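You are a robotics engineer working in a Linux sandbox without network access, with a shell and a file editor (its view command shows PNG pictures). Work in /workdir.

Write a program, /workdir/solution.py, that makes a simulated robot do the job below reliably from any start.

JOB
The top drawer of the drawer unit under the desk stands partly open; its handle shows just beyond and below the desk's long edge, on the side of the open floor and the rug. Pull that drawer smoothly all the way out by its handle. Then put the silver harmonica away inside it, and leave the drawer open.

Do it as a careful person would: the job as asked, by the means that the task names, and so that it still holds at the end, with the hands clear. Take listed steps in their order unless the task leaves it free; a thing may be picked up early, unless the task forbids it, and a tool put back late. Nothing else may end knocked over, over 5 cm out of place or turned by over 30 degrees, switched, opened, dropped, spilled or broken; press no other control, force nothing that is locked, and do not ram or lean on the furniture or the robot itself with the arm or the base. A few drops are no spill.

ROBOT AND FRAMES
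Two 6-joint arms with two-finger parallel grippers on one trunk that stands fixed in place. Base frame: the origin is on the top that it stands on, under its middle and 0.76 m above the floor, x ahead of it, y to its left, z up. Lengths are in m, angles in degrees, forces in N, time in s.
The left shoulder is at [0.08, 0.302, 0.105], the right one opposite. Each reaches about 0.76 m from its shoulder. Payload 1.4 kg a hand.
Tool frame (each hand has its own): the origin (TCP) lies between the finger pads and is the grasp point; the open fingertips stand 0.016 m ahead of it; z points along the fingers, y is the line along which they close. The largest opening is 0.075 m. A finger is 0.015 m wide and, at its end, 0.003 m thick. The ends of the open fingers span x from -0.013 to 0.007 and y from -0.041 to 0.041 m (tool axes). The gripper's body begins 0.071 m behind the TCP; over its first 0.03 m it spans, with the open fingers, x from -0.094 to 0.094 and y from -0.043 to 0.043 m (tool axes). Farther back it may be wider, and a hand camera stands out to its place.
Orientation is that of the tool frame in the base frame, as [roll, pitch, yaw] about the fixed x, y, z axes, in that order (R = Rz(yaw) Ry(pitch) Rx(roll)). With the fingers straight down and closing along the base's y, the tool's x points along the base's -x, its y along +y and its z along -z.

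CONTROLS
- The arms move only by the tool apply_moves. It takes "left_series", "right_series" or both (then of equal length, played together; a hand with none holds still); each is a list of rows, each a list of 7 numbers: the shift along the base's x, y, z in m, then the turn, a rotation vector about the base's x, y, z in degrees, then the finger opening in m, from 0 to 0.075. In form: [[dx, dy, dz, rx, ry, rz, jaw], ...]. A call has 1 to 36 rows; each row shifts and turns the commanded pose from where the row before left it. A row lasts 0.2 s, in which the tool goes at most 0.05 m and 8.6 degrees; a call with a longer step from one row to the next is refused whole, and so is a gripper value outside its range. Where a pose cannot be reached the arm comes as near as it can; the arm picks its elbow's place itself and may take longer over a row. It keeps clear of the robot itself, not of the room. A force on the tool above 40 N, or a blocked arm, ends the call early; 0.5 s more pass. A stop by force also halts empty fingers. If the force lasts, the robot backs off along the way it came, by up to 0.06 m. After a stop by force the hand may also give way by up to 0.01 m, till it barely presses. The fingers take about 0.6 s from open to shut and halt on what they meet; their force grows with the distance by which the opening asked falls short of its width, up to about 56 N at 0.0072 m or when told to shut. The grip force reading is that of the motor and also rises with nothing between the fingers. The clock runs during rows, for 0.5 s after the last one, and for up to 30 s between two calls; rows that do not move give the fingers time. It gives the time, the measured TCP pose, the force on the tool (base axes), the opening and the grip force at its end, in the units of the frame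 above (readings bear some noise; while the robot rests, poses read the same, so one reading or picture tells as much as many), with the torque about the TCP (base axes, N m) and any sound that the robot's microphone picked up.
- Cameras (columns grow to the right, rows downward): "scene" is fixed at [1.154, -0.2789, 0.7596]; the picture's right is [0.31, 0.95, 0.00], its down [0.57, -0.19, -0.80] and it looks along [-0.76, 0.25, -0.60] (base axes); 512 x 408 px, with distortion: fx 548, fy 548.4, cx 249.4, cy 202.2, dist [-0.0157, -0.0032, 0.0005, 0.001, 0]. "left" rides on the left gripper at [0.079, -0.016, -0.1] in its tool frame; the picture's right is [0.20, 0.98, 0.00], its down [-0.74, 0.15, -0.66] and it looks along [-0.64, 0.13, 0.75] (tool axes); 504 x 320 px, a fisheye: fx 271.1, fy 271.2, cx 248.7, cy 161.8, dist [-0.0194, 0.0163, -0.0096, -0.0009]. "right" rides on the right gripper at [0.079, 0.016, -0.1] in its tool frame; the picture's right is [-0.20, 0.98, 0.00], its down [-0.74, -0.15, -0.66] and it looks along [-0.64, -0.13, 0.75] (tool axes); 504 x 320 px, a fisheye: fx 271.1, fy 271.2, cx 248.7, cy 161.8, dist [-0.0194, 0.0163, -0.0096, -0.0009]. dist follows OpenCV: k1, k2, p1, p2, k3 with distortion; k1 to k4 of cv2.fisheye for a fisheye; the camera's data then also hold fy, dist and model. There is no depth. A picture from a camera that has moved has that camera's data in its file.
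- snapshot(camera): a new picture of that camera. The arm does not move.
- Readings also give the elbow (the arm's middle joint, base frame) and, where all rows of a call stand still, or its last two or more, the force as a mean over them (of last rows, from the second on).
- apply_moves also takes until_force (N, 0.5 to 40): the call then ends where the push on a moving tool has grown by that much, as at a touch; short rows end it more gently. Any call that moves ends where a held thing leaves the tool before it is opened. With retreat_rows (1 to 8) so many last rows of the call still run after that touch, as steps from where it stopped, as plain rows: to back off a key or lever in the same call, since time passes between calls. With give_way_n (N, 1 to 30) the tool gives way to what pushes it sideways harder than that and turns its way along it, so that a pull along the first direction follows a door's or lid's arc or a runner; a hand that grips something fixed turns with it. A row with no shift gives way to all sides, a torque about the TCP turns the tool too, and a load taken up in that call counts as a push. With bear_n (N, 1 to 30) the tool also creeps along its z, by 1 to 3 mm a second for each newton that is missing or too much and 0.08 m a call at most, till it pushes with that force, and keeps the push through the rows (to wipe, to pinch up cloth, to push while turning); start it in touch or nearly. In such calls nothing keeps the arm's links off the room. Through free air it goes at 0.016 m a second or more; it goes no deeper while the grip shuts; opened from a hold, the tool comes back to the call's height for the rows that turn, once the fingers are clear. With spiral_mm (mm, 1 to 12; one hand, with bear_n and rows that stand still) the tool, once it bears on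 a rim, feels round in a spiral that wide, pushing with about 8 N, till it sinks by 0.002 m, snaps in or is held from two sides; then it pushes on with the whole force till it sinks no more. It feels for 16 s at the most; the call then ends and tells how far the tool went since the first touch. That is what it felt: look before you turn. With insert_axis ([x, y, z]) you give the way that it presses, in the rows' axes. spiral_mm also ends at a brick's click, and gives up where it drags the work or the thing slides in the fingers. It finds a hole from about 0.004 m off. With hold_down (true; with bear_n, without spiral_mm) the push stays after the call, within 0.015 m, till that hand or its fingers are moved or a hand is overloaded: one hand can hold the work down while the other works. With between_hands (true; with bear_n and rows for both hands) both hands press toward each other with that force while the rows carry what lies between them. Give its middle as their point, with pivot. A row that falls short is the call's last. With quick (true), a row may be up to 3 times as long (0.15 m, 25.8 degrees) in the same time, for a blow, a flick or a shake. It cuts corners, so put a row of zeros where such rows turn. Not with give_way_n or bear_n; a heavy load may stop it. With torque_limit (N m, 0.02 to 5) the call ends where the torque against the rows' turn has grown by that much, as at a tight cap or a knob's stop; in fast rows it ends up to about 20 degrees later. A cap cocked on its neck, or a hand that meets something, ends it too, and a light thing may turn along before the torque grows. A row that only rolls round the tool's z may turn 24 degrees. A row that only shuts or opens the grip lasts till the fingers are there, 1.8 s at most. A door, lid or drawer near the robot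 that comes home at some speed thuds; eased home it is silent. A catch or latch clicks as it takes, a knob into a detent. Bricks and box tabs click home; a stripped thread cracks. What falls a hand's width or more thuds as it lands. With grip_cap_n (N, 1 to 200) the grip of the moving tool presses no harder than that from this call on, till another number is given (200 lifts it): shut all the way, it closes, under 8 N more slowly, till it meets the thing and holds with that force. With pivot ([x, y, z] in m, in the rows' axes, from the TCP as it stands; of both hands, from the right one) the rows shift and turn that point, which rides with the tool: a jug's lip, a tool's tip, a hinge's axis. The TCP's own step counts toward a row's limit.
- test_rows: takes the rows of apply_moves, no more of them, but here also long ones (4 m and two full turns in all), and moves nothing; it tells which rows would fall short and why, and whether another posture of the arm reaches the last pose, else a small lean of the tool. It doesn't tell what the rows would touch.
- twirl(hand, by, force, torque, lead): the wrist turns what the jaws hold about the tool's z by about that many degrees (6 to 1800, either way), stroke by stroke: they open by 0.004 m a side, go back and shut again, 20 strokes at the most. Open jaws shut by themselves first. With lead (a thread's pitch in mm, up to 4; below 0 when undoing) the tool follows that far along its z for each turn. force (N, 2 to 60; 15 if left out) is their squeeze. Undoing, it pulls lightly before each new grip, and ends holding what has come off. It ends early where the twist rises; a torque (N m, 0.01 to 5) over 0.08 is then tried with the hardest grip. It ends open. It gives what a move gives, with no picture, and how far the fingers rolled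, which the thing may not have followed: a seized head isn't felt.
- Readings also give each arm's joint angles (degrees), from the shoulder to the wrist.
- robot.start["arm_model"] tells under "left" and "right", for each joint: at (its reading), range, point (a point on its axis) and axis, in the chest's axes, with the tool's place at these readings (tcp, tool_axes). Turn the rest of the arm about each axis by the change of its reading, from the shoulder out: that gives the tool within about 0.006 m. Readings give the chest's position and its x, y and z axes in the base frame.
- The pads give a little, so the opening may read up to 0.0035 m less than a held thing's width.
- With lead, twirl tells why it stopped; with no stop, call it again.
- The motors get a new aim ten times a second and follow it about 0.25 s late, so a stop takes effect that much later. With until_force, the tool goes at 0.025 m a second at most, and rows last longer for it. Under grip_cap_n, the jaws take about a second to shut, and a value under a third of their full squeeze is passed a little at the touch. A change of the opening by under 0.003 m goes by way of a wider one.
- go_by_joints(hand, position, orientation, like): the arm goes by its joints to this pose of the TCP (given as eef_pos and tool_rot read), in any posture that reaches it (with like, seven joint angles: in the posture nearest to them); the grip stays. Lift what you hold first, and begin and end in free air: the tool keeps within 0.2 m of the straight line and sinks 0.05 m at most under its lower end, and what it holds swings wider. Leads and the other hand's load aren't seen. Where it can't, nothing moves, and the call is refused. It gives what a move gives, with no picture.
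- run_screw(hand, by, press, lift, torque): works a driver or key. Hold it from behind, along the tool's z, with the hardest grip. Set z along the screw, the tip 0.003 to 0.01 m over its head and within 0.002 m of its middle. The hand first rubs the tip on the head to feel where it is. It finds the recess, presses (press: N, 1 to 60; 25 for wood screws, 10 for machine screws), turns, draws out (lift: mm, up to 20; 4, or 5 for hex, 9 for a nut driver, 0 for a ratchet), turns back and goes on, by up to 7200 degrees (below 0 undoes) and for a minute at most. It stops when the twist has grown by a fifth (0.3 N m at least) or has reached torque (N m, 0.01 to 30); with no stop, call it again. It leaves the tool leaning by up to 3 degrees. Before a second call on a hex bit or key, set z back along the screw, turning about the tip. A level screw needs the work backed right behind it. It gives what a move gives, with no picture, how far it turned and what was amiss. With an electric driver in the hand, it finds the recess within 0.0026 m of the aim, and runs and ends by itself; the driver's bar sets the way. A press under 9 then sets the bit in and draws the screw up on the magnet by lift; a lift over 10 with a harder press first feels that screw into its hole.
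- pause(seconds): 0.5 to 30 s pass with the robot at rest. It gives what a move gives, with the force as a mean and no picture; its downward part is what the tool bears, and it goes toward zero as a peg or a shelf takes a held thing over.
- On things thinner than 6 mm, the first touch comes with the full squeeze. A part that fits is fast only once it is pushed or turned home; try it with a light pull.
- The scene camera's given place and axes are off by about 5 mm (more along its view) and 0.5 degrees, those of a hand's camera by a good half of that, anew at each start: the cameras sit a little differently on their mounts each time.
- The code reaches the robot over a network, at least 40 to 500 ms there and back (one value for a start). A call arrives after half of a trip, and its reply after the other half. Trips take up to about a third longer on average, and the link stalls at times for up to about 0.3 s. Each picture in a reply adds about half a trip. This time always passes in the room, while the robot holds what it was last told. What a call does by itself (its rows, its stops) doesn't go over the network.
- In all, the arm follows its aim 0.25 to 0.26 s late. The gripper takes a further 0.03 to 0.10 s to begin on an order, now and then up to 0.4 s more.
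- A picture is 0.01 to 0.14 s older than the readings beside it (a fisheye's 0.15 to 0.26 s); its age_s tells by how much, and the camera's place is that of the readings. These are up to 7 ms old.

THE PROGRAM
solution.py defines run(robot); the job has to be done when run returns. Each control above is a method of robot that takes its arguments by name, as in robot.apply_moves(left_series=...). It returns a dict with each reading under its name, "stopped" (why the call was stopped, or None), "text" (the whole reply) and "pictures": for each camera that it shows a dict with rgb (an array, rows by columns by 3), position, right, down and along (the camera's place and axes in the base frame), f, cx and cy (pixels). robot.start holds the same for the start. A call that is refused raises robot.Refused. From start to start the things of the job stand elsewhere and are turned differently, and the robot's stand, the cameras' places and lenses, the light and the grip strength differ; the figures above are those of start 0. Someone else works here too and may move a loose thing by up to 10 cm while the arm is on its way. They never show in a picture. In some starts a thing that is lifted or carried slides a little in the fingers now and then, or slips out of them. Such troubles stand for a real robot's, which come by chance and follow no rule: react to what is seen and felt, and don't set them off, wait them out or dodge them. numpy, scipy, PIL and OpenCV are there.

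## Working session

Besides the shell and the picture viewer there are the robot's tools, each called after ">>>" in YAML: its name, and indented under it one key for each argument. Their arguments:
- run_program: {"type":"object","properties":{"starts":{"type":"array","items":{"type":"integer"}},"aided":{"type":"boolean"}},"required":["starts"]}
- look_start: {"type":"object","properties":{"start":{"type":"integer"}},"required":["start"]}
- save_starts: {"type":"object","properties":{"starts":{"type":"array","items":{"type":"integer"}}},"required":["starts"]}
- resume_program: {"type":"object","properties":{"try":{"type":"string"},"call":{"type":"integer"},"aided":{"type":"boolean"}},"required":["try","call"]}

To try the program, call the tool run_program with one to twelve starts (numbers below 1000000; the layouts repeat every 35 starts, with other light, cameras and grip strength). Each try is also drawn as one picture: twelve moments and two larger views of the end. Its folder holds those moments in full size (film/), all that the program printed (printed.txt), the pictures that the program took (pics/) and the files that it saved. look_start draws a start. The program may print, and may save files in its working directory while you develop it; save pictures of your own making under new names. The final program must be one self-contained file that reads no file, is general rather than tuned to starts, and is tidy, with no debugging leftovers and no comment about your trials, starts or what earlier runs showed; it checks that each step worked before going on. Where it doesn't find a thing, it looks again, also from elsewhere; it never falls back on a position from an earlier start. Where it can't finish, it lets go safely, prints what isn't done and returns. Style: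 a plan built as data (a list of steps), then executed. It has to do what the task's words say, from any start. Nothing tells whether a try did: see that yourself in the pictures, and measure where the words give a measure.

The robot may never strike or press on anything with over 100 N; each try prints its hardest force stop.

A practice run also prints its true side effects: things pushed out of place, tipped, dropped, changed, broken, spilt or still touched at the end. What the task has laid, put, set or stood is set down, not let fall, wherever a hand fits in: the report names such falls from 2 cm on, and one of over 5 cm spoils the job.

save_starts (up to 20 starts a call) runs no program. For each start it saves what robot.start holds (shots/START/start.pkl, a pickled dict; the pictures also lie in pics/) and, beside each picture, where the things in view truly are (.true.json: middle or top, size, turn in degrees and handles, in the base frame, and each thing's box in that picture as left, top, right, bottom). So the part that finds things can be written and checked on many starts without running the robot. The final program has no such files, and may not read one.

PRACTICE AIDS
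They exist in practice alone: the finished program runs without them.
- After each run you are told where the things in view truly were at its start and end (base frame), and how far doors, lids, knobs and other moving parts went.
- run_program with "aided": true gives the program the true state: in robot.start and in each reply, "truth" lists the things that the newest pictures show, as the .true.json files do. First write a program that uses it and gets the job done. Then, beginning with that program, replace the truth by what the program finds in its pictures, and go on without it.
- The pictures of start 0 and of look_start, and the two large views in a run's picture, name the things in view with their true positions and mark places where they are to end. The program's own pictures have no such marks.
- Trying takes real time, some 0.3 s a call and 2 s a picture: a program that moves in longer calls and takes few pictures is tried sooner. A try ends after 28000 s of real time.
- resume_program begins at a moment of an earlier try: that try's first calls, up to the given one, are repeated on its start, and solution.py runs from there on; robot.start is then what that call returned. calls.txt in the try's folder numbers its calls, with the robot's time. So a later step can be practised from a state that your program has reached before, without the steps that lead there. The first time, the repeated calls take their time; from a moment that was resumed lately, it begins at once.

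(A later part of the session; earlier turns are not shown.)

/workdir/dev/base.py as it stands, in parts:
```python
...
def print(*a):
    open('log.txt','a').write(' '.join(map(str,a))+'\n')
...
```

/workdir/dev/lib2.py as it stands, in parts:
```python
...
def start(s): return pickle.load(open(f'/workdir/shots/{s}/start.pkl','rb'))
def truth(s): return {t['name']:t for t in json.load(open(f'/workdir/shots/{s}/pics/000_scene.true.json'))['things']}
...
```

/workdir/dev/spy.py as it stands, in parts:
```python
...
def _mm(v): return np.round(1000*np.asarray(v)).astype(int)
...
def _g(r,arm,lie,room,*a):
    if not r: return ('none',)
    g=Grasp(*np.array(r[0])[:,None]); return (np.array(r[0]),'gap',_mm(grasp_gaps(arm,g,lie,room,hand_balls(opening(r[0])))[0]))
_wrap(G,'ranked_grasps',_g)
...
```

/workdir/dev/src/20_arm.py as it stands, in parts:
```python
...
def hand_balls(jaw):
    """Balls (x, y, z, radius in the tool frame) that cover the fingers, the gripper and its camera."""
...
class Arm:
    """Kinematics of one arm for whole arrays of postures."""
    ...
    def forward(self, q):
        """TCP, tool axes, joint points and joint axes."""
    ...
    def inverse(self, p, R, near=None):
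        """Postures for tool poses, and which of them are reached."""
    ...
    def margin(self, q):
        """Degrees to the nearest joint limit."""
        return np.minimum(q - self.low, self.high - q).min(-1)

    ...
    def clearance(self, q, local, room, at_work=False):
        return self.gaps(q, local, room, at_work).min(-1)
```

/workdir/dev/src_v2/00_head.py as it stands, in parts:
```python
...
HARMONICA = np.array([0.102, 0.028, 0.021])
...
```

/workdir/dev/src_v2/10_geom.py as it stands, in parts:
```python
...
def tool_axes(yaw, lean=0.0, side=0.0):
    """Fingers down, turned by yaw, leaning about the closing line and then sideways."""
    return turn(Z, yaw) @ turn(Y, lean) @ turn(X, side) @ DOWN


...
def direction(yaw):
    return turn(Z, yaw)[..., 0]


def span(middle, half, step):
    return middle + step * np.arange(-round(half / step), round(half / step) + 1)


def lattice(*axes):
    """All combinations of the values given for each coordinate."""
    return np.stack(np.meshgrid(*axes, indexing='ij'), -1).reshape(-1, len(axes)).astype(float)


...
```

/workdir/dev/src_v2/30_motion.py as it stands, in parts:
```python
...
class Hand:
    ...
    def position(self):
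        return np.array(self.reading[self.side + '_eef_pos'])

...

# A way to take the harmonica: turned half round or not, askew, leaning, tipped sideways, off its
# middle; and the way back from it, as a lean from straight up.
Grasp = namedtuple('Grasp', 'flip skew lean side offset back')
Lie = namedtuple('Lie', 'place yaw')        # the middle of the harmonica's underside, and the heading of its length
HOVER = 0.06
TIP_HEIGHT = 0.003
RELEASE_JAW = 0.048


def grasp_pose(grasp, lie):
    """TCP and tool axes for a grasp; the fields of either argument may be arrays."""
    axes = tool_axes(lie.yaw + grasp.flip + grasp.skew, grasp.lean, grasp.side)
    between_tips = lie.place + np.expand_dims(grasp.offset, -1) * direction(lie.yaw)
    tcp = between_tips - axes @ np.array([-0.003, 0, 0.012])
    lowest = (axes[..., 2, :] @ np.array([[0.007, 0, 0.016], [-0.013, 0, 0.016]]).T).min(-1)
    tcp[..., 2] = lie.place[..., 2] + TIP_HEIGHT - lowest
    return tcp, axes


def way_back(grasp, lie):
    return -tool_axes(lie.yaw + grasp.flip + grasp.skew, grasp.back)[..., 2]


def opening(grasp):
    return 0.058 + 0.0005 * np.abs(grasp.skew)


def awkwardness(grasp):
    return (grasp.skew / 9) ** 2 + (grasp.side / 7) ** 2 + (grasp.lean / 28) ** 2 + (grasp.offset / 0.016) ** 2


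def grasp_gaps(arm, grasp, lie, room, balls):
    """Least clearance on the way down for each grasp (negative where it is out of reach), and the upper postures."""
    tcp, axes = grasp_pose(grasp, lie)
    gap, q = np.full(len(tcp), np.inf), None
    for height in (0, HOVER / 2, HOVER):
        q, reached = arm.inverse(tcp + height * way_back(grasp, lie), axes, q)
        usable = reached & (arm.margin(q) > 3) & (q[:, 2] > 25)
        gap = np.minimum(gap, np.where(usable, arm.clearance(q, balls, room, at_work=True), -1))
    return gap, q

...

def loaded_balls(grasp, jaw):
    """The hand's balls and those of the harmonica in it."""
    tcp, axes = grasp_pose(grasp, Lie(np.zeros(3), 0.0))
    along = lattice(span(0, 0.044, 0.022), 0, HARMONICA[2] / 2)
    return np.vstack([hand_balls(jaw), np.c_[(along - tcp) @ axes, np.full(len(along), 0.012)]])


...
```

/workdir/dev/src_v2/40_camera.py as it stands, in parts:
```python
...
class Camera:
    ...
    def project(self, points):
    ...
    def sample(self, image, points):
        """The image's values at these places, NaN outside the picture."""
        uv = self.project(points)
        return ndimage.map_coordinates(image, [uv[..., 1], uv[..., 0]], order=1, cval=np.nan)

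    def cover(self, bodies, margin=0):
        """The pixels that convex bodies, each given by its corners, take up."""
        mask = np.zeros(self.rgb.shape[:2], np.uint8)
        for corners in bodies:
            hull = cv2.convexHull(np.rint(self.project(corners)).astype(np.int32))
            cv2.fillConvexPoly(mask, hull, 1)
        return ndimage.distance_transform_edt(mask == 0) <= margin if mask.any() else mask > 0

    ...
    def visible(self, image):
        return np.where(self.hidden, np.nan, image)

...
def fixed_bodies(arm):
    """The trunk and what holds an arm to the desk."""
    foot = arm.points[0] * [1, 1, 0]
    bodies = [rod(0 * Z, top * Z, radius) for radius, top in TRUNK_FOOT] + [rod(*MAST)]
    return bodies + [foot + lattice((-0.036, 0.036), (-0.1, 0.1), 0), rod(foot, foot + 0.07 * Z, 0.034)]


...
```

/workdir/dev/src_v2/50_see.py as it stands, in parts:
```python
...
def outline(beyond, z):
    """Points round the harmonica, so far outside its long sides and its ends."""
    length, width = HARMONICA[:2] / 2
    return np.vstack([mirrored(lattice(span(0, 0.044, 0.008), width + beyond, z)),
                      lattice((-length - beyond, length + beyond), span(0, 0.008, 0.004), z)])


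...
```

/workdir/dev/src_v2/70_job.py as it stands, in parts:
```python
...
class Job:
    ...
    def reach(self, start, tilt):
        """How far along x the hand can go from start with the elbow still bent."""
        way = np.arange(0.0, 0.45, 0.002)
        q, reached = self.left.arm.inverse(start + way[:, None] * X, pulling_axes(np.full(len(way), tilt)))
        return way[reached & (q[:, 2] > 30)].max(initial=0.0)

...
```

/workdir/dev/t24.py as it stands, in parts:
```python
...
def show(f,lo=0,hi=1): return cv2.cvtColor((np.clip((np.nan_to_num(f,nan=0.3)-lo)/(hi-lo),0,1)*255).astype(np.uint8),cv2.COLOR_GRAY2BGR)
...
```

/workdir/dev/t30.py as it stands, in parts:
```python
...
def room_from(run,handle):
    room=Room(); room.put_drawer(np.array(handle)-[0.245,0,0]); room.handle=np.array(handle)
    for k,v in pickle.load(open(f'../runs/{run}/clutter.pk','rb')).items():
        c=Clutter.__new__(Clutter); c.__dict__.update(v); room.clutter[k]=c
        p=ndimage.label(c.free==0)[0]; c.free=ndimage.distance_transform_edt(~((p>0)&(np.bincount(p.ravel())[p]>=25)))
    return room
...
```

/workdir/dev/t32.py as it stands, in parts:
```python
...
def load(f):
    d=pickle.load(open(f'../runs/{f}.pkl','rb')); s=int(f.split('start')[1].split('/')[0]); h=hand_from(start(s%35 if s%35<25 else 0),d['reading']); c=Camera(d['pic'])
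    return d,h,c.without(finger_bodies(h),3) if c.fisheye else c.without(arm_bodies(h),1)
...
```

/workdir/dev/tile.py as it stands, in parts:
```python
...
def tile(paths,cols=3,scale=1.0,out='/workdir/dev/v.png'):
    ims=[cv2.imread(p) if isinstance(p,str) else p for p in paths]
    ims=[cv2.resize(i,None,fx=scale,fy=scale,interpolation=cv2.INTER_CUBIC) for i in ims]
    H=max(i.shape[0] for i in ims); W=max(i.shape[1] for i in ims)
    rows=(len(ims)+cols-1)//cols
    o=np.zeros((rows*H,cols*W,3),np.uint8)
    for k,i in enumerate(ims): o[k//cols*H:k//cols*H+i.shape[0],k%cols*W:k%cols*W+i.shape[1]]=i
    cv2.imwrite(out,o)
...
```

>>> run_program:
  starts: [15]
  aided: true

```text
start 15: the program ran to its end; ended at 6 s after 16 calls; force stops 0; side effects: pedestal drawer3 was not taken as far as it goes; picture: runs/020_start15/film.png
truly, at the start (base frame, m): top pedestal drawer middle [0.087, 0.22, -0.257], slid to 0.21 (shut 0.0, open 0.455); harmonica middle [0.065, 0.166, 0.011], turned -144.0 degrees; top pedestal drawer inside top [0.027, 0.22, -0.27], turned 90.0 degrees; forward arrow key middle [0.435, -0.614, 0.009], slid to -0.0 (shut 0.0, open 0.002); down arrow key middle [0.453, -0.613, 0.009], slid to -0.0 (shut 0.0, open 0.002); back arrow key middle [0.471, -0.611, 0.009], slid to -0.0 (shut 0.0, open 0.002); menu key middle [0.49, -0.61, 0.009], slid to -0.0 (shut 0.0, open 0.002); second alt key middle [0.51, -0.608, 0.009], slid to -0.0 (shut 0.0, open 0.002); second shift key middle [0.443, -0.632, 0.01], slid to -0.0 (shut 0.0, open 0.002); up arrow key middle [0.468, -0.63, 0.01], slid to -0.0 (shut 0.0, open 0.002); slash key middle [0.487, -0.628, 0.01], slid to -0.0 (shut 0.0, open 0.002); full stop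 key middle [0.505, -0.627, 0.01], slid to -0.0 (shut 0.0, open 0.002); comma key middle [0.523, -0.626, 0.01], slid to -0.0 (shut 0.0, open 0.002); space key middle [0.57, -0.604, 0.009], slid to -0.0 (shut 0.0, open 0.002); computer mouse middle [0.303, -0.643, 0.023], turned -172.0 degrees; enter key middle [0.449, -0.65, 0.012], slid to -0.0 (shut 0.0, open 0.002)
truly, at the end (base frame, m): top pedestal drawer middle [0.087, 0.22, -0.257], slid to 0.21 (shut 0.0, open 0.455); harmonica middle [0.065, 0.166, 0.011], turned -144.0 degrees; top pedestal drawer inside top [0.027, 0.22, -0.27], turned 90.0 degrees; forward arrow key middle [0.435, -0.614, 0.009], slid to -0.0 (shut 0.0, open 0.002); down arrow key middle [0.453, -0.613, 0.009], slid to -0.0 (shut 0.0, open 0.002); back arrow key middle [0.471, -0.611, 0.009], slid to -0.0 (shut 0.0, open 0.002); menu key middle [0.49, -0.61, 0.009], slid to -0.0 (shut 0.0, open 0.002); second alt key middle [0.51, -0.608, 0.009], slid to -0.0 (shut 0.0, open 0.002); second shift key middle [0.443, -0.632, 0.01], slid to -0.0 (shut 0.0, open 0.002); up arrow key middle [0.468, -0.63, 0.01], slid to -0.0 (shut 0.0, open 0.002); slash key middle [0.487, -0.628, 0.01], slid to -0.0 (shut 0.0, open 0.002); full stop key middle [0.505, -0.627, 0.01], slid to -0.0 (shut 0.0, open 0.002); comma key middle [0.523, -0.626, 0.01], slid to -0.0 (shut 0.0, open 0.002); space key middle [0.57, -0.604, 0.009], slid to -0.0 (shut 0.0, open 0.002); computer mouse middle [0.303, -0.643, 0.023], turned -172.0 degrees; enter key middle [0.449, -0.65, 0.012], slid to -0.0 (shut 0.0, open 0.002)
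truly, parts that move: top pedestal drawer slides from 0 (shut) to 455 (open) mm: 210 at the start, 210 to 210 on the way, 210 at the end; forward arrow key slides from 0 (shut) to 2 (open) mm: -0 at the start, -0 to -0 on the way, -0 at the end; down arrow key slides from 0 (shut) to 2 (open) mm: -0 at the start, -0 to -0 on the way, -0 at the end; back arrow key slides from 0 (shut) to 2 (open) mm: -0 at the start, -0 to -0 on the way, -0 at the end; menu key slides from 0 (shut) to 2 (open) mm: -0 at the start, -0 to -0 on the way, -0 at the end; second alt key slides from 0 (shut) to 2 (open) mm: -0 at the start, -0 to -0 on the way, -0 at the end; second shift key slides from 0 (shut) to 2 (open) mm: -0 at the start, -0 to -0 on the way, -0 at the end; up arrow key slides from 0 (shut) to 2 (open) mm: -0 at the start, -0 to -0 on the way, -0 at the end
```

```bash
cd /workdir; cut -c1-330 runs/020_start15/log.txt
```

```text
yaw 0 0
right (0.06, 0.14, 0.02) (0, 1, 0) 0.0 right hand would fall short: row 1, 2, 3, 4, 5, 6, 7, 8, 9, 10, 11, 12, 13, 14, 15, 16, 17, 18, 19, 20, 21, 22, 23, 24, 25, 26, 27, 28, 29, 30, 31, 32, 33 (row 1: joint 4 at its end (1 is at the shoulder); short by 0.042 m and 0.0 degrees; no clear posture reaches the last pose from here)
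right (0.16, 0.23, 0.02) (-1, 0, 0) 0.0 right hand would fall short: row 1, 2, 3, 4, 5, 6, 7, 8, 9, 10, 11, 12, 13, 14, 15, 16, 17, 18, 19, 20, 21, 22, 23, 24, 25, 26, 27, 28, 29, 30, 31, 32, 33 (row 1: joint 4 at its end (1 is at the shoulder); short by 0.042 m and 0.0 degrees; no clear posture reaches the last pose from here)
yaw 90 0
right (0.06, 0.14, 0.02) (0, 1, 0) 0.0 right hand would fall short: row 1, 2, 3, 4, 5, 6, 7, 8, 9, 10, 11, 12, 13, 14, 15, 16, 17, 18, 19, 20, 21, 22, 23, 24, 25, 26, 27, 28, 29, 30, 31, 32, 33 (row 1: joint 4 at its end (1 is at the shoulder); short by 0.063 m and 13.0 degrees; no clear posture reaches the last pose from here)
right (0.16, 0.23, 0.02) (-1, 0, 0) 0.0 right hand would fall short: row 1, 2, 3, 4, 5, 6, 7, 8, 9, 10, 11, 12, 13, 14, 15, 16, 17, 18, 19, 20, 21, 22, 23, 24, 25, 26, 27, 28, 29, 30, 31, 32, 33 (row 1: joint 4 at its end (1 is at the shoulder); short by 0.063 m and 13.0 degrees; no clear posture reaches the last pose from here)
yaw 90 -30
right (0.06, 0.14, 0.02) (0, 1, 0) 0.0 right hand would fall short: row 3, 4, 5, 6, 7, 8, 9, 10, 11, 12, 13, 14, 15, 16, 17, 18, 19, 20, 21, 22, 23, 24, 25, 26, 27, 28, 29, 30, 31, 32, 33 (row 3: the arm would meet the robot's body; short by 0.028 m and 0.0 degrees; no clear posture reaches the last pose from here)
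right (0.16, 0.23, 0.02) (-1, 0, 0) 0.0 right hand would fall short: row 3, 4, 5, 6, 7, 8, 9, 10, 11, 12, 13, 14, 15, 16, 17, 18, 19, 20, 21, 22, 23, 24, 25, 26, 27, 28, 29, 30, 31, 32, 33 (row 3: the arm would meet the other arm; short by 0.05 m and 0.0 degrees; no clear posture reaches the last pose from here)
yaw 90 30
right (0.06, 0.14, 0.02) (0, 1, 0) 0.0 right hand would fall short: row 1, 2, 3, 4, 5, 6, 7, 8, 9, 10, 11, 12, 13, 14, 15, 16, 17, 18, 19, 20, 21, 22, 23, 24, 25, 26, 27, 28, 29, 30, 31, 32, 33 (row 1: joint 4 at its end (1 is at the shoulder); short by 0.293 m and 67.0 degrees; no clear posture reaches the last pose from here)
right (0.16, 0.23, 0.02) (-1, 0, 0) 0.0 right hand would fall short: row 1, 2, 3, 4, 5, 6, 7, 8, 9, 10, 11, 12, 13, 14, 15, 16, 17, 18, 19, 20, 21, 22, 23, 24, 25, 26, 27, 28, 29, 30, 31, 32, 33 (row 1: joint 4 at its end (1 is at the shoulder); short by 0.293 m and 67.0 degrees; no clear posture reaches the last pose from here)
yaw -90 0
left (0.06, 0.14, 0.02) (0, 1, 0) 0.0 left hand would fall short: row 3, 4, 5, 6, 7, 8, 9, 10, 11, 12, 13, 14, 15, 16, 17, 18, 19, 20, 21, 22, 23, 24, 25, 26, 27, 28, 29, 30, 31, 32, 33 (row 3: the arm would meet the robot's body; short by 0.015 m and 0.0 degrees; no clear posture reaches the last pose from here)
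left (0.16, 0.22, 0.02) (-1, 0, 0) 0.0 left hand would fall short: row 4, 5, 6, 7, 8, 9, 10, 11, 12, 13, 14, 15, 16, 17, 18, 19, 20, 21, 22, 23, 24, 25, 26, 27, 28, 29, 30, 31, 32, 33 (row 4: the arm would meet the robot's body; short by 0.004 m and 0.0 degrees; no clear posture reaches the last pose from here)
yaw -150 0
left (0.06, 0.14, 0.02) (0, 1, 0) 0.0 left hand would fall short: row 1, 2, 3, 4, 5, 6, 7, 8, 9, 10, 11, 12, 13, 14, 15, 16, 17, 18, 19, 20, 21, 22, 23, 24, 25, 26, 27, 28, 29, 30, 31, 32, 33 (row 1: joint 6 at its end (1 is at the shoulder); short by 0.185 m and 82.0 degrees; no clear posture reaches the last pose from here)
left (0.16, 0.22, 0.02) (-1, 0, 0) 0.0 left hand would fall short: row 1, 2, 3, 4, 5, 6, 7, 8, 9, 10, 11, 12, 13, 14, 15, 16, 17, 18, 19, 20, 21, 22, 23, 24, 25, 26, 27, 28, 29, 30, 31, 32, 33 (row 1: joint 6 at its end (1 is at the shoulder); short by 0.185 m and 82.0 degrees; no clear posture reaches the last pose from here)
yaw 180 0
left (0.06, 0.14, 0.02) (0, 1, 0) 0.0 left hand would fall short: row 1, 2, 3, 4, 5, 6, 7, 8, 9, 10, 11, 12, 13, 14, 15, 16, 17, 18, 19, 20, 21, 22, 23, 24, 25, 26, 27, 28, 29, 30, 31, 32, 33 (row 1: joint 6 at its end (1 is at the shoulder); short by 0.16 m and 58.0 degrees; no clear posture reaches the last pose from here)
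left (0.16, 0.22, 0.02) (-1, 0, 0) 0.0 left hand would fall short: row 1, 2, 3, 4, 5, 6, 7, 8, 9, 10, 11, 12, 13, 14, 15, 16, 17, 18, 19, 20, 21, 22, 23, 24, 25, 26, 27, 28, 29, 30, 31, 32, 33 (row 1: joint 6 at its end (1 is at the shoulder); short by 0.16 m and 58.0 degrees; no clear posture reaches the last pose from here)
```

```bash
cd /workdir/dev; cat > t36.py <<'E'
from t32 import *
import os
fs=sorted(glob.glob('../runs/0*/s*_left.pkl')); out=[]
PL=lattice(span(0.06,0.036,0.006),span(0.228,0.028,0.007),0)
for f in fs:
    f=f[8:-4]
    try: d,h,c=load(f)
    except Exception as e: continue
    v=np.isfinite(c.sample(c.visible(np.ones(c.hidden.shape)),PL)).mean()
    if v>0.5 and c.position[2]>0.05 and 'harmonica' in d['truth']: out.append((f,d['tag'],round(v,2),d['truth']['harmonica']['centre']))
by={}
for o in out: by.setdefault(o[0].split('/')[0],[]).append(o)
for k,v in by.items(): print(k,[(o[0][-9:-5],o[1][:6]) for o in v][:14],v[0][3])
E
python3 t36.py
```

```text
008_start10 [('s024', 'pick'), ('s026', 'pick'), ('s029', 'pick'), ('s031', 'pick'), ('s033', 'pick')] [0.03, 0.187, 0.011]
010_start3 [('s005', 'survey'), ('s046', 'hover'), ('s048', 'pick'), ('s052', 'pick'), ('s054', 'pick'), ('s056', 'pick'), ('s057', 'clear'), ('s069', 'hover'), ('s071', 'pick'), ('s075', 'pick'), ('s077', 'pick'), ('s079', 'pick'), ('s080', 'clear'), ('s092', 'hover')] [-0.011, 0.113, 0.011]
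010_start8 [('s008', 'survey'), ('s048', 'hover'), ('s050', 'pick'), ('s054', 'pick'), ('s056', 'pick'), ('s058', 'pick')] [-0.057, 0.254, 0.011]
010_start9 [('s004', 'survey')] [0.11, 0.131, 0.011]
014_start0 [('s045', 'hover'), ('s047', 'pick'), ('s053', 'troubl'), ('s063', 'hover'), ('s067', 'hover'), ('s069', 'pick'), ('s075', 'troubl'), ('s083', 'find_h'), ('s086', 'find_h'), ('s100', 'find_h'), ('s103', 'find_h'), ('s117', 'find_h'), ('s120', 'find_h'), ('s134', 'find_h')] [0.036, 0.125, 0.011]
014_start8 [('s045', 'hover'), ('s049', 'hover'), ('s051', 'pick'), ('s057', 'troubl'), ('s059', 'troubl'), ('s061', 'troubl'), ('s063', 'troubl'), ('s065', 'troubl'), ('s067', 'troubl'), ('s069', 'troubl'), ('s071', 'troubl'), ('s073', 'troubl'), ('s075', 'troubl')] [-0.057, 0.254, 0.011]
015_start0 [('s001', 'start'), ('s003', 'start'), ('s005', 'start'), ('s007', 'start'), ('s009', 'start'), ('s011', 'start'), ('s013', 'start')] [0.036, 0.125, 0.011]
016_start0 [('s012', 'find'), ('s022', 'find'), ('s026', 'find'), ('s030', 'find'), ('s032', 'find'), ('s037', 'lift'), ('s039', 'lift'), ('s041', 'lift'), ('s043', 'lift'), ('s045', 'lift'), ('s047', 'lift'), ('s049', 'lift'), ('s070', 'find'), ('s072', 'find')] [-0.018, 0.181, 0.011]
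017_start9 [('s036', 'hover'), ('s040', 'hover'), ('s044', 'hover'), ('s048', 'hover'), ('s052', 'hover'), ('s062', 'hover'), ('s066', 'hover'), ('s070', 'hover'), ('s074', 'hover'), ('s076', 'hover'), ('s093', 'hover'), ('s095', 'hover'), ('s112', 'hover'), ('s116', 'hover')] [-0.006, 0.092, 0.011]
018_start0 [('s046', 'hover'), ('s048', 'pick')] [0.036, 0.125, 0.011]
018_start10 [('s046', 'hover'), ('s050', 'hover'), ('s052', 'pick')] [0.03, 0.187, 0.011]
018_start15 [('s051', 'find_h'), ('s054', 'find_h'), ('s073', 'find_h'), ('s076', 'find_h'), ('s090', 'find_h'), ('s093', 'find_h'), ('s112', 'find_h'), ('s115', 'find_h'), ('s125', 'hover'), ('s129', 'hover'), ('s131', 'pick'), ('s145', 'find_h'), ('s148', 'find_h'), ('s159', 'hover')] [0.088, 0.238, 0.011]
018_start8 [('s045', 'hover'), ('s049', 'hover')] [-0.093, 0.185, 0.011]
```

```bash
cd /workdir/dev; cat > t37.py <<'E'
from t32 import *
FS=['008_start10/s024','010_start3/s046','010_start8/s048','014_start0/s083','018_start10/s046','018_start10/s052','018_start15/s051','018_start15/s054','018_start15/s125','017_start9/s093']
def detail(c,fine=1.2):
    colours=np.log(c.rgb.astype(np.float32)+12)
    return np.abs(cv2.GaussianBlur(colours,(0,0),fine)-cv2.GaussianBlur(colours,(0,0),2*fine)).max(-1)
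if __name__=='__main__':
  ims=[]
  for f in FS:
    d,h,c=load(f+'_left'); u,v=c.project([0.06,0.21,0]).astype(int); u=np.clip(u,90,414); v=np.clip(v,70,250)
    im=gam(c.rgb,0.7); outline(im,c.cover(fixed_bodies(h.arm)[4:5])) if 0 else 0
    for k in (im,show(ndimage.maximum_filter(detail(c),5),0,0.04)): ims.append(cv2.resize(k[v-70:v+70,u-90:u+90],None,fx=1.5,fy=1.5))
  tile(ims,4)
E
python3 t37.py
```

```text
(no output)
```

View /workdir/dev/v.png

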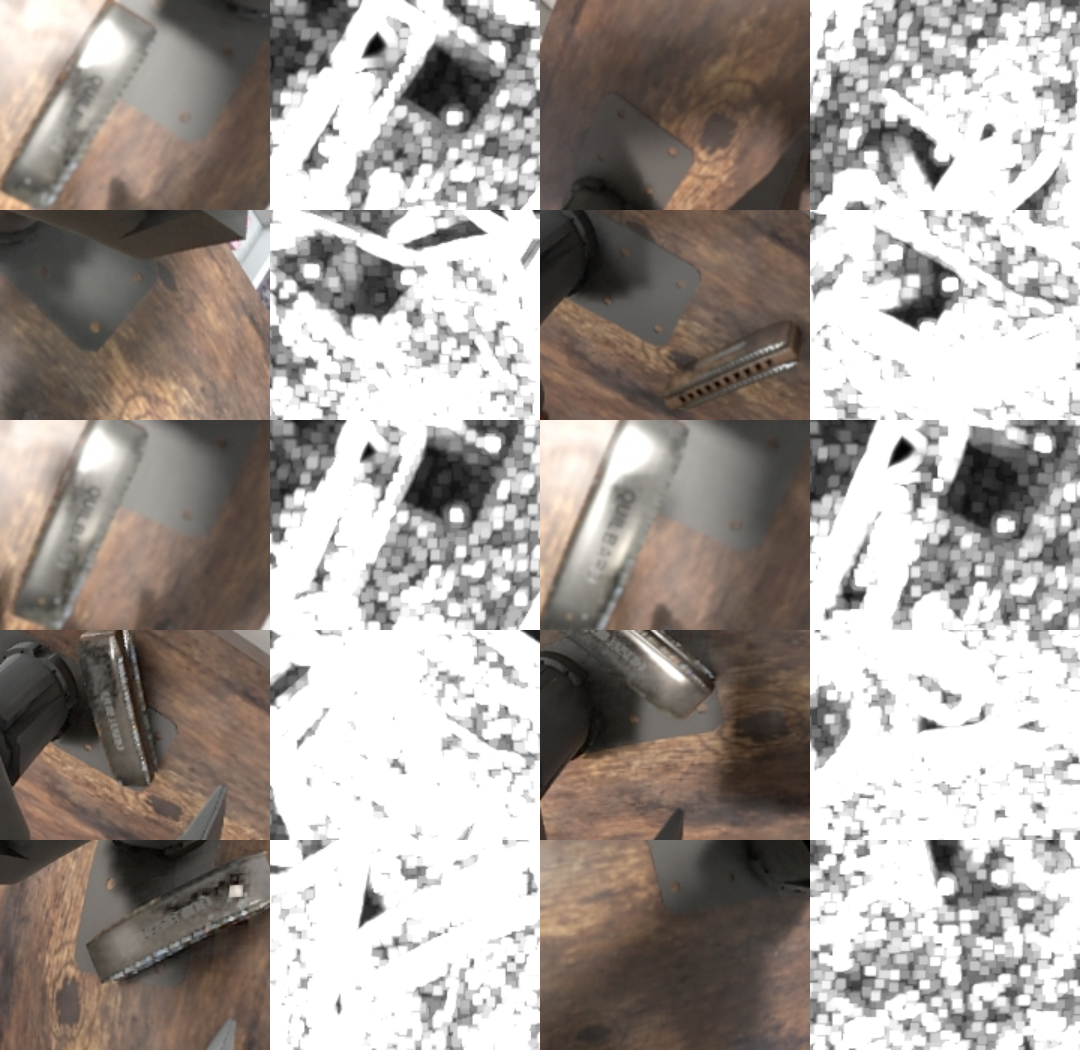

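```bash
cd /workdir/dev; cat > t38.py <<'E'
from t30 import *
hard=pickle.load(open('hard1.pk','rb'))+pickle.load(open('hard2.pk','rb'))+[(15,(np.array([0.088,0.238,0]),36.))]
part=int(sys.argv[1])
def wide(A,lie,room,jaw0,top=False,mirror=1):
    table=np.reshape(np.meshgrid((0,180),(-32,-16,0,16,32) if not top else (-90,-60,-30,0,30,60),(-48,-35,-22,-10,0,10,22,35,48),(-14,-7,0,7,14) if not top else (-30,-15,0,15,30),(-0.04,-0.03,0.03,0.04),0),(6,-1))
    table[5]=table[2]/2
    L=Lie(lie.place+(0.019*Z if top else 0),lie.yaw)
    q,ok=A.inverse(*grasp_pose(Grasp(*table),L)); table=table[:,ok&(A.margin(q)>3)]
    gap=np.zeros(table.shape[1])
    for sk in np.unique(np.abs(table[1])):
        m=np.abs(table[1])==sk; gap[m]=grasp_gaps(A,Grasp(*table[:,m]),L,room,hand_balls(0 if top else jaw0+0.0005*sk)*[1,mirror,1,1])[0]
    if not len(gap): return None
    i=np.argmax(np.minimum(gap,0.02)-(0 if top else 0.0003*awkwardness(Grasp(*table)))); return table[:5,i].tolist(),round(1000*gap[i])
for s,l in hard[part::2]:
    lie=Lie(*l); st=start(s); A=Arm(st,'left'); B=Arm(st,'right'); T=np.array(truth(s)['top pedestal drawer']['handles'][0])
    room=room_from('014_start0',T+[0.245,0,0]); sh=T[:2]-[0.328,0.22]
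    for c in room.clutter.values(): c.corner=c.corner+sh
    room.other_arm=B.forward([0,25,73,82,90,0])[2:]
    l=wide(A,lie,room,0.05); lt=wide(A,lie,room,0,True)
    room.other_arm=A.forward([70,20,80,75,90,0])[2:]
    r=wide(B,lie,room,0.05,mirror=-1); rt=wide(B,lie,room,0,True,mirror=-1)
    print(lie.place[:2].round(3),round(lie.yaw)%180,'L',l,'R',r,'top L',lt[1],'R',rt[1])
E
(OMP_NUM_THREADS=1 python3 t38.py 0 > o1.txt & OMP_NUM_THREADS=1 python3 t38.py 1 > o2.txt; wait); cat o1.txt o2.txt | sed 's/\.0,/,/g'
```

```text
[0.032 0.204] 115 L ([0, 0, 10, 7, 0.04], 9) R ([180, 0, -35, -7, 0.04], 8) top L 20 R 21
[0.052 0.203] 70 L ([180, 16, 22, -14, -0.03], 7) R ([0, 0, -22, -14, -0.04], 9) top L 24 R 22
[0.041 0.174] 151 L ([180, -32, 10, 7, -0.04], 20) R ([0, -32, -35, -14, -0.04], 22) top L 31 R 20
[0.058 0.21 ] 34 L ([0, 0, 22, -7, 0.04], 10) R ([180, 16, -35, 14, 0.04], 14) top L 3 R 3
[0.002 0.187] 121 L ([0, 0, 10, -7, 0.04], 15) R ([180, 16, -35, -14, 0.04], 18) top L 22 R 28
[-0.006  0.249] 151 L ([0, 0, 10, -14, 0.03], 9) R ([0, -32, -35, -14, 0.04], 4) top L 22 R 26
[0.064 0.154] 70 L ([180, -16, -22, -14, -0.03], 23) R ([0, -32, -22, 0, -0.04], 20) top L 30 R 24
[ 0.073 -0.021] 71 L ([0, -32, 22, 14, 0.04], 19) R ([0, -32, 22, 14, 0.04], 19) top L 21 R 20
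[0.034 0.21 ] 121 L ([0, -32, 22, -7, 0.04], 8) R ([180, -16, -48, 0, 0.04], 6) top L 15 R 16
[0.075 0.199] 44 L ([0, 32, 22, -14, 0.03], 6) R ([180, 0, -35, 14, 0.04], 2) top L 19 R 19
[0.028 0.203] 96 L ([0, 16, 10, -7, 0.04], 10) R ([180, -32, -35, -14, 0.03], 19) top L 21 R 28
[0.054 0.075] 145 L ([0, 16, 22, -7, 0.04], 20) R ([0, 16, 22, -7, 0.04], 20) top L 20 R 20
[-0.028  0.251] 151 L ([0, 0, -10, -14, 0.03], 13) R ([0, -32, -35, -14, 0.03], 17) top L 25 R 22
[0.048 0.198] 151 L ([180, -32, 22, 7, -0.04], 16) R ([0, -32, -35, 7, -0.04], 14) top L 13 R 13
[0.026 0.195] 115 L ([0, 0, 22, -14, 0.04], 17) R ([180, 16, -35, -14, 0.04], 14) top L 25 R 24
[-0.     0.235] 3 L ([180, -16, -10, -14, -0.04], 13) R ([180, 0, -10, -14, -0.03], 12) top L 22 R 23
[0.013 0.253] 151 L ([0, 16, 22, -14, 0.03], 1) R ([0, 32, 35, -14, -0.03], -14) top L 19 R 21
[0.039 0.209] 115 L ([0, -16, 22, -7, 0.04], 10) R ([180, 0, -48, 0, 0.04], 6) top L 18 R 19
[0.064 0.232] 34 L ([0, 0, 35, -7, 0.04], 3) R ([0, 0, 35, 0, 0.04], 3) top L -11 R -1
[0.08  0.236] 36 L ([180, -32, 35, 0, -0.04], 7) R ([180, 16, -48, 0, 0.04], -3) top L 0 R 10
[0.065 0.205] 34 L ([0, 0, 22, -7, 0.04], 3) R ([180, 32, -35, -14, 0.04], 19) top L 8 R 8
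[0.069 0.232] 145 L ([0, 16, 35, 0, 0.04], 11) R ([180, 16, -48, -14, 0.04], 9) top L 2 R 2
[0.057 0.223] 34 L ([0, 0, 22, -14, 0.04], 10) R ([0, 0, 35, 0, 0.04], 11) top L -3 R -2
[0.088 0.238] 36 L ([0, -32, 35, 7, 0.04], 14) R ([0, 16, -48, 7, -0.04], -9) top L 2 R 16
```

```bash
cd /workdir; cp dev/src_v2/20_arm.py dev/src/20_arm.py
python3 - <<'E'
p='dev/src/30_motion.py'; s=open(p).read()
a=s.index("# A way to take the harmonica"); b=s.index("def loaded_balls")
new='''# A way to take the harmonica: turned half round or not, askew, leaning, tipped sideways, off its
# middle; the way back from it, as a lean from straight up; and the room between it and either finger.
Grasp = namedtuple('Grasp', 'flip skew lean side offset back play')
Lie = namedtuple('Lie', 'place yaw')        # the middle of the harmonica's underside, and the heading of its length
HOVER = 0.06
TIP_HEIGHT = 0.003
FULL_PLAY, LEAST_PLAY = 0.015, 0.01
RELEASE_JAW = 0.048


def grasp_pose(grasp, lie):
    """TCP and tool axes for a grasp; the fields of either argument may be arrays."""
    axes = tool_axes(lie.yaw + grasp.flip + grasp.skew, grasp.lean, grasp.side)
    between_tips = lie.place + np.expand_dims(grasp.offset, -1) * direction(lie.yaw)
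    tcp = between_tips - axes @ np.array([-0.003, 0, 0.012])
    lowest = (axes[..., 2, :] @ lattice((-0.013, 0.007), (-0.02, 0.02), 0.016).T).min(-1)
    tcp[..., 2] = lie.place[..., 2] + TIP_HEIGHT - lowest
    return tcp, axes


def way_back(grasp, lie):
    return -tool_axes(lie.yaw + grasp.flip + grasp.skew, grasp.back)[..., 2]


def opening(grasp):
    return HARMONICA[1] + 2 * grasp.play + 0.0005 * np.abs(grasp.skew)


def grasp_gaps(arm, grasp, lie, room, heights):
    """Least clearance at these heights on the way down for each grasp; negative where it is out of reach."""
    tcp, axes = grasp_pose(grasp, lie)
    gaps, jaws = np.full(len(tcp), np.inf), opening(grasp)
    q = None
    for height in heights:
        q, reached = arm.inverse(tcp + height * way_back(grasp, lie), axes, q)
        usable = reached & (arm.margin(q) > 3) & (q[:, 2] > 25)
        gaps[~usable] = -1
        for jaw in np.unique(jaws[usable]):
            some = usable & (jaws == jaw)
            gaps[some] = np.minimum(gaps[some], arm.clearance(q[some], hand_balls(jaw), room, at_work=True))
    return gaps


def grasp_costs(arm, grasp, lie, room, heights):
    """Square, upright grasps at the middle with room to spare cost least."""
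    gaps = grasp_gaps(arm, grasp, lie, room, heights)
    outermost = np.abs(grasp.offset) + HARMONICA[1] / 2 * np.abs(np.tan(np.radians(grasp.skew)))
    faults = [grasp.skew / 9, grasp.side / 6, grasp.lean / 28, grasp.offset / 0.016, grasp.back / 40,
              (FULL_PLAY - grasp.play) / 0.003, np.maximum(outermost - 0.034, 0) / 0.004, np.maximum(0.026 - gaps, 0) / 0.0045]
    return np.where(gaps > 0.002, np.square(faults).sum(0), np.inf)


def ranked_grasps(arm, lie, room, present=None, bonus=0.0):
    """The best grasps; the present one is kept unless another is better by more than its bonus."""
    table = lattice((0, 180), span(0, 32, 8), span(0, 44, 11), span(0, 14, 7), span(0, 0.04, 0.01), 0, LEAST_PLAY)
    table = table[np.argsort(grasp_costs(arm, Grasp(*table.T), lie, room, [0]))[:150]]
    table[:, 5] = table[:, 2] / 2
    table = (table[:, None] + lattice(0, 0, 0, 0, 0, (-20, 0, 20), (0, FULL_PLAY - LEAST_PLAY))).reshape(-1, 7)
    if present is not None:
        table = np.vstack([table, present])
    costs = grasp_costs(arm, Grasp(*table.T), lie, room, [0, HOVER / 2, HOVER])
    if present is not None:
        costs[-1] -= bonus
    return [Grasp(*table[i]) for i in np.argsort(costs)[:8] if np.isfinite(costs[i])]


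'''
s=s[:a]+new+s[b:]
open(p,'w').write(s)
p='dev/spy.py'; s=open(p).read()
s=s.replace("_mm(grasp_gaps(arm,g,lie,room,hand_balls(opening(r[0])))[0])","_mm(grasp_gaps(arm,g,lie,room,[0,.03,.06]))")
open(p,'w').write(s)
E
cat > dev/t39.py <<'E'
from t30 import *
hard=pickle.load(open('hard1.pk','rb'))+pickle.load(open('hard2.pk','rb'))+[(15,(np.array([0.088,0.238,0]),36.))]
nom=[(s,(np.array(truth(s)['harmonica']['centre'])*[1,1,0],truth(s)['harmonica']['yaw'])) for s in range(25)]
for s,l in (hard if sys.argv[1]=='0' else nom):
    lie=Lie(*l); st=start(s); A=Arm(st,'left'); T=np.array(truth(s)['top pedestal drawer']['handles'][0])
    room=room_from('014_start0',T+[0.245,0,0]); sh=T[:2]-[0.328,0.22]
    for c in room.clutter.values(): c.corner=c.corner+sh
    t0=time.time(); gs=ranked_grasps(A,lie,room); t=time.time()-t0
    if not gs: print(s,lie.place[:2].round(3),round(lie.yaw)%180,None); continue
    g=Grasp(*np.array(gs[0])[:,None])
    print(s,lie.place[:2].round(3),round(lie.yaw)%180,np.array(gs[0]).round(3).tolist(),round(1000*grasp_gaps(A,g,lie,room,[0,.03,.06])[0]),round(t,1))
E
cd dev; (OMP_NUM_THREADS=1 python3 t39.py 0 > o1.txt & OMP_NUM_THREADS=1 python3 t39.py 1 > o2.txt; wait); paste o1.txt o2.txt | sed 's/\.0,/,/g; s/0\.0/.0/g'
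```

```text
2 [.032 0.204] 115 [0, -8, 11, 0, .04, 5.5, .015] 10 0.9	0 [.036 0.125] 145 [0, 0, -11, 0, .01, -5.5, .015] 23 0.5
17 [-.028  0.251] 151 [0, 0, -11, -14, .03, 14.5, .01] 16 0.8	1 [0.106 .051] 2 [180, 0, 22, 0, 0, -9, .015] 31 0.5
6 [.052 0.203] 70 [180, 16, 22, -14, -.03, -9, .015] 8 0.7	2 [.044 0.133] 115 [0, 8, 0, -7, 0, 0, .015] 21 0.8
17 [.048 0.198] 151 [180, -24, 22, 0, -.04, 11, .015] 13 0.8	3 [-.011  0.113] 129 [0, 0, 0, 0, 0, 0, .015] 27 0.5
17 [.041 0.174] 151 [180, 0, 22, 7, -.04, 11, .01] 15 0.6	4 [.02  0.113] 121 [0, -8, -33, -7, .01, 3.5, .015] 22 0.6
2 [.026 0.195] 115 [0, -8, 11, 0, .03, 5.5, .01] 12 0.8	5 [.019 0.136] 56 [0, -24, 11, 7, -.01, 5.5, .015] 14 0.8
24 [.058 0.21 ] 34 [0, 0, 22, -7, .04, 11, .015] 13 0.8	6 [.028 0.134] 70 [180, 24, -22, 14, -.01, 9, .015] 18 0.8
12 [-0.     0.235] 3 [180, -8, 11, -14, -.01, 25.5, .015] 12 0.8	7 [.058 0.114] 96 [0, 16, -33, 7, 0, 3.5, .015] 19 0.8
4 [.002 0.187] 121 [0, -8, 11, -7, .03, 5.5, .015] 11 0.8	8 [-.057  0.254] 33 [0, 24, 22, -7, -.02, 11, .015] 16 0.7
17 [.013 0.253] 151 [0, 16, 22, -14, .02, 31, .015] 3 0.7	9 [0.11  0.131] 122 [180, 0, 11, 0, 0, 5.5, .015] 40 0.8
17 [-.006  0.249] 151 [0, 0, 11, -14, .03, 5.5, .015] 9 0.7	10 [.03  0.187] 89 [0, 16, 11, -7, .02, 5.5, .015] 11 0.8
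2 [.039 0.209] 115 [0, -8, 11, 7, .04, 5.5, .015] 7 0.9	11 [.085 0.157] 145 [0, 0, 11, 0, .02, 5.5, .015] 26 0.8
6 [.064 0.154] 70 [180, 0, 11, -14, 0, 5.5, .015] 16 0.8	12 [-.017  0.171] 3 [180, 0, -11, 0, 0, -5.5, .015] 22 0.7
24 [.064 0.232] 34 [0, -8, 33, -14, .04, 36.5, .015] 6 0.7	13 [0.114 0.165] 26 [0, 0, 11, 0, .03, 5.5, .015] 25 0.5
22 [ .073 -.021] 71 [180, 0, -44, -7, .04, -2, .01] 9 0.7	14 [.098 0.16 ] 16 [0, -8, 11, 0, .03, 5.5, .015] 20 0.5
15 [.08  0.236] 36 [180, -24, 44, 7, -.04, 42, .015] 7 0.8	15 [.065 0.166] 36 [0, -8, 33, 7, .03, -3.5, .01] 14 0.8
4 [.034 0.21 ] 121 [0, -16, 11, 7, .04, 5.5, .015] 4 0.9	16 [.072 0.117] 124 [0, 0, -11, 0, 0, -5.5, .015] 26 0.8
24 [.065 0.205] 34 [0, 8, 22, 0, .04, 11, .015] 8 0.8	17 [-.025  0.211] 151 [0, 0, -11, -7, .02, 14.5, .015] 17 0.5
18 [.075 0.199] 44 [0, 32, 22, -14, .03, 11, .015] 8 0.8	18 [.028 0.178] 44 [0, -8, 22, 0, .01, 11, .015] 17 0.8
11 [.069 0.232] 145 [0, 8, 22, 0, .04, 11, .015] 11 0.9	19 [-.034  0.137] 16 [180, 0, 11, -7, 0, 5.5, .015] 21 0.6
7 [.028 0.203] 96 [0, 8, 11, 0, .03, 5.5, .015] 7 0.9	20 [.054 0.114] 41 [0, 0, -22, -7, -.01, 9, .015] 25 0.6
24 [.057 0.223] 34 [0, 0, 33, -7, .04, -3.5, .015] 13 0.8	21 [-.032  0.169] 171 [0, 0, -11, 0, 0, -5.5, .015] 22 0.6
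0 [.054 .075] 145 [0, 0, 22, -7, .03, 11, .01] 15 0.5	22 [.098 .044] 71 [180, -8, -33, 0, .01, 3.5, .015] 24 0.5
15 [.088 0.238] 36 [0, -16, 44, 7, .04, 42, .015] 11 0.8	23 [-.019  0.121] 86 [0, 8, -22, 0, 0, -11, .015] 27 0.8
	24 [.098 0.178] 34 [180, -16, 44, 7, -.03, 2, .015] 15 0.6
```

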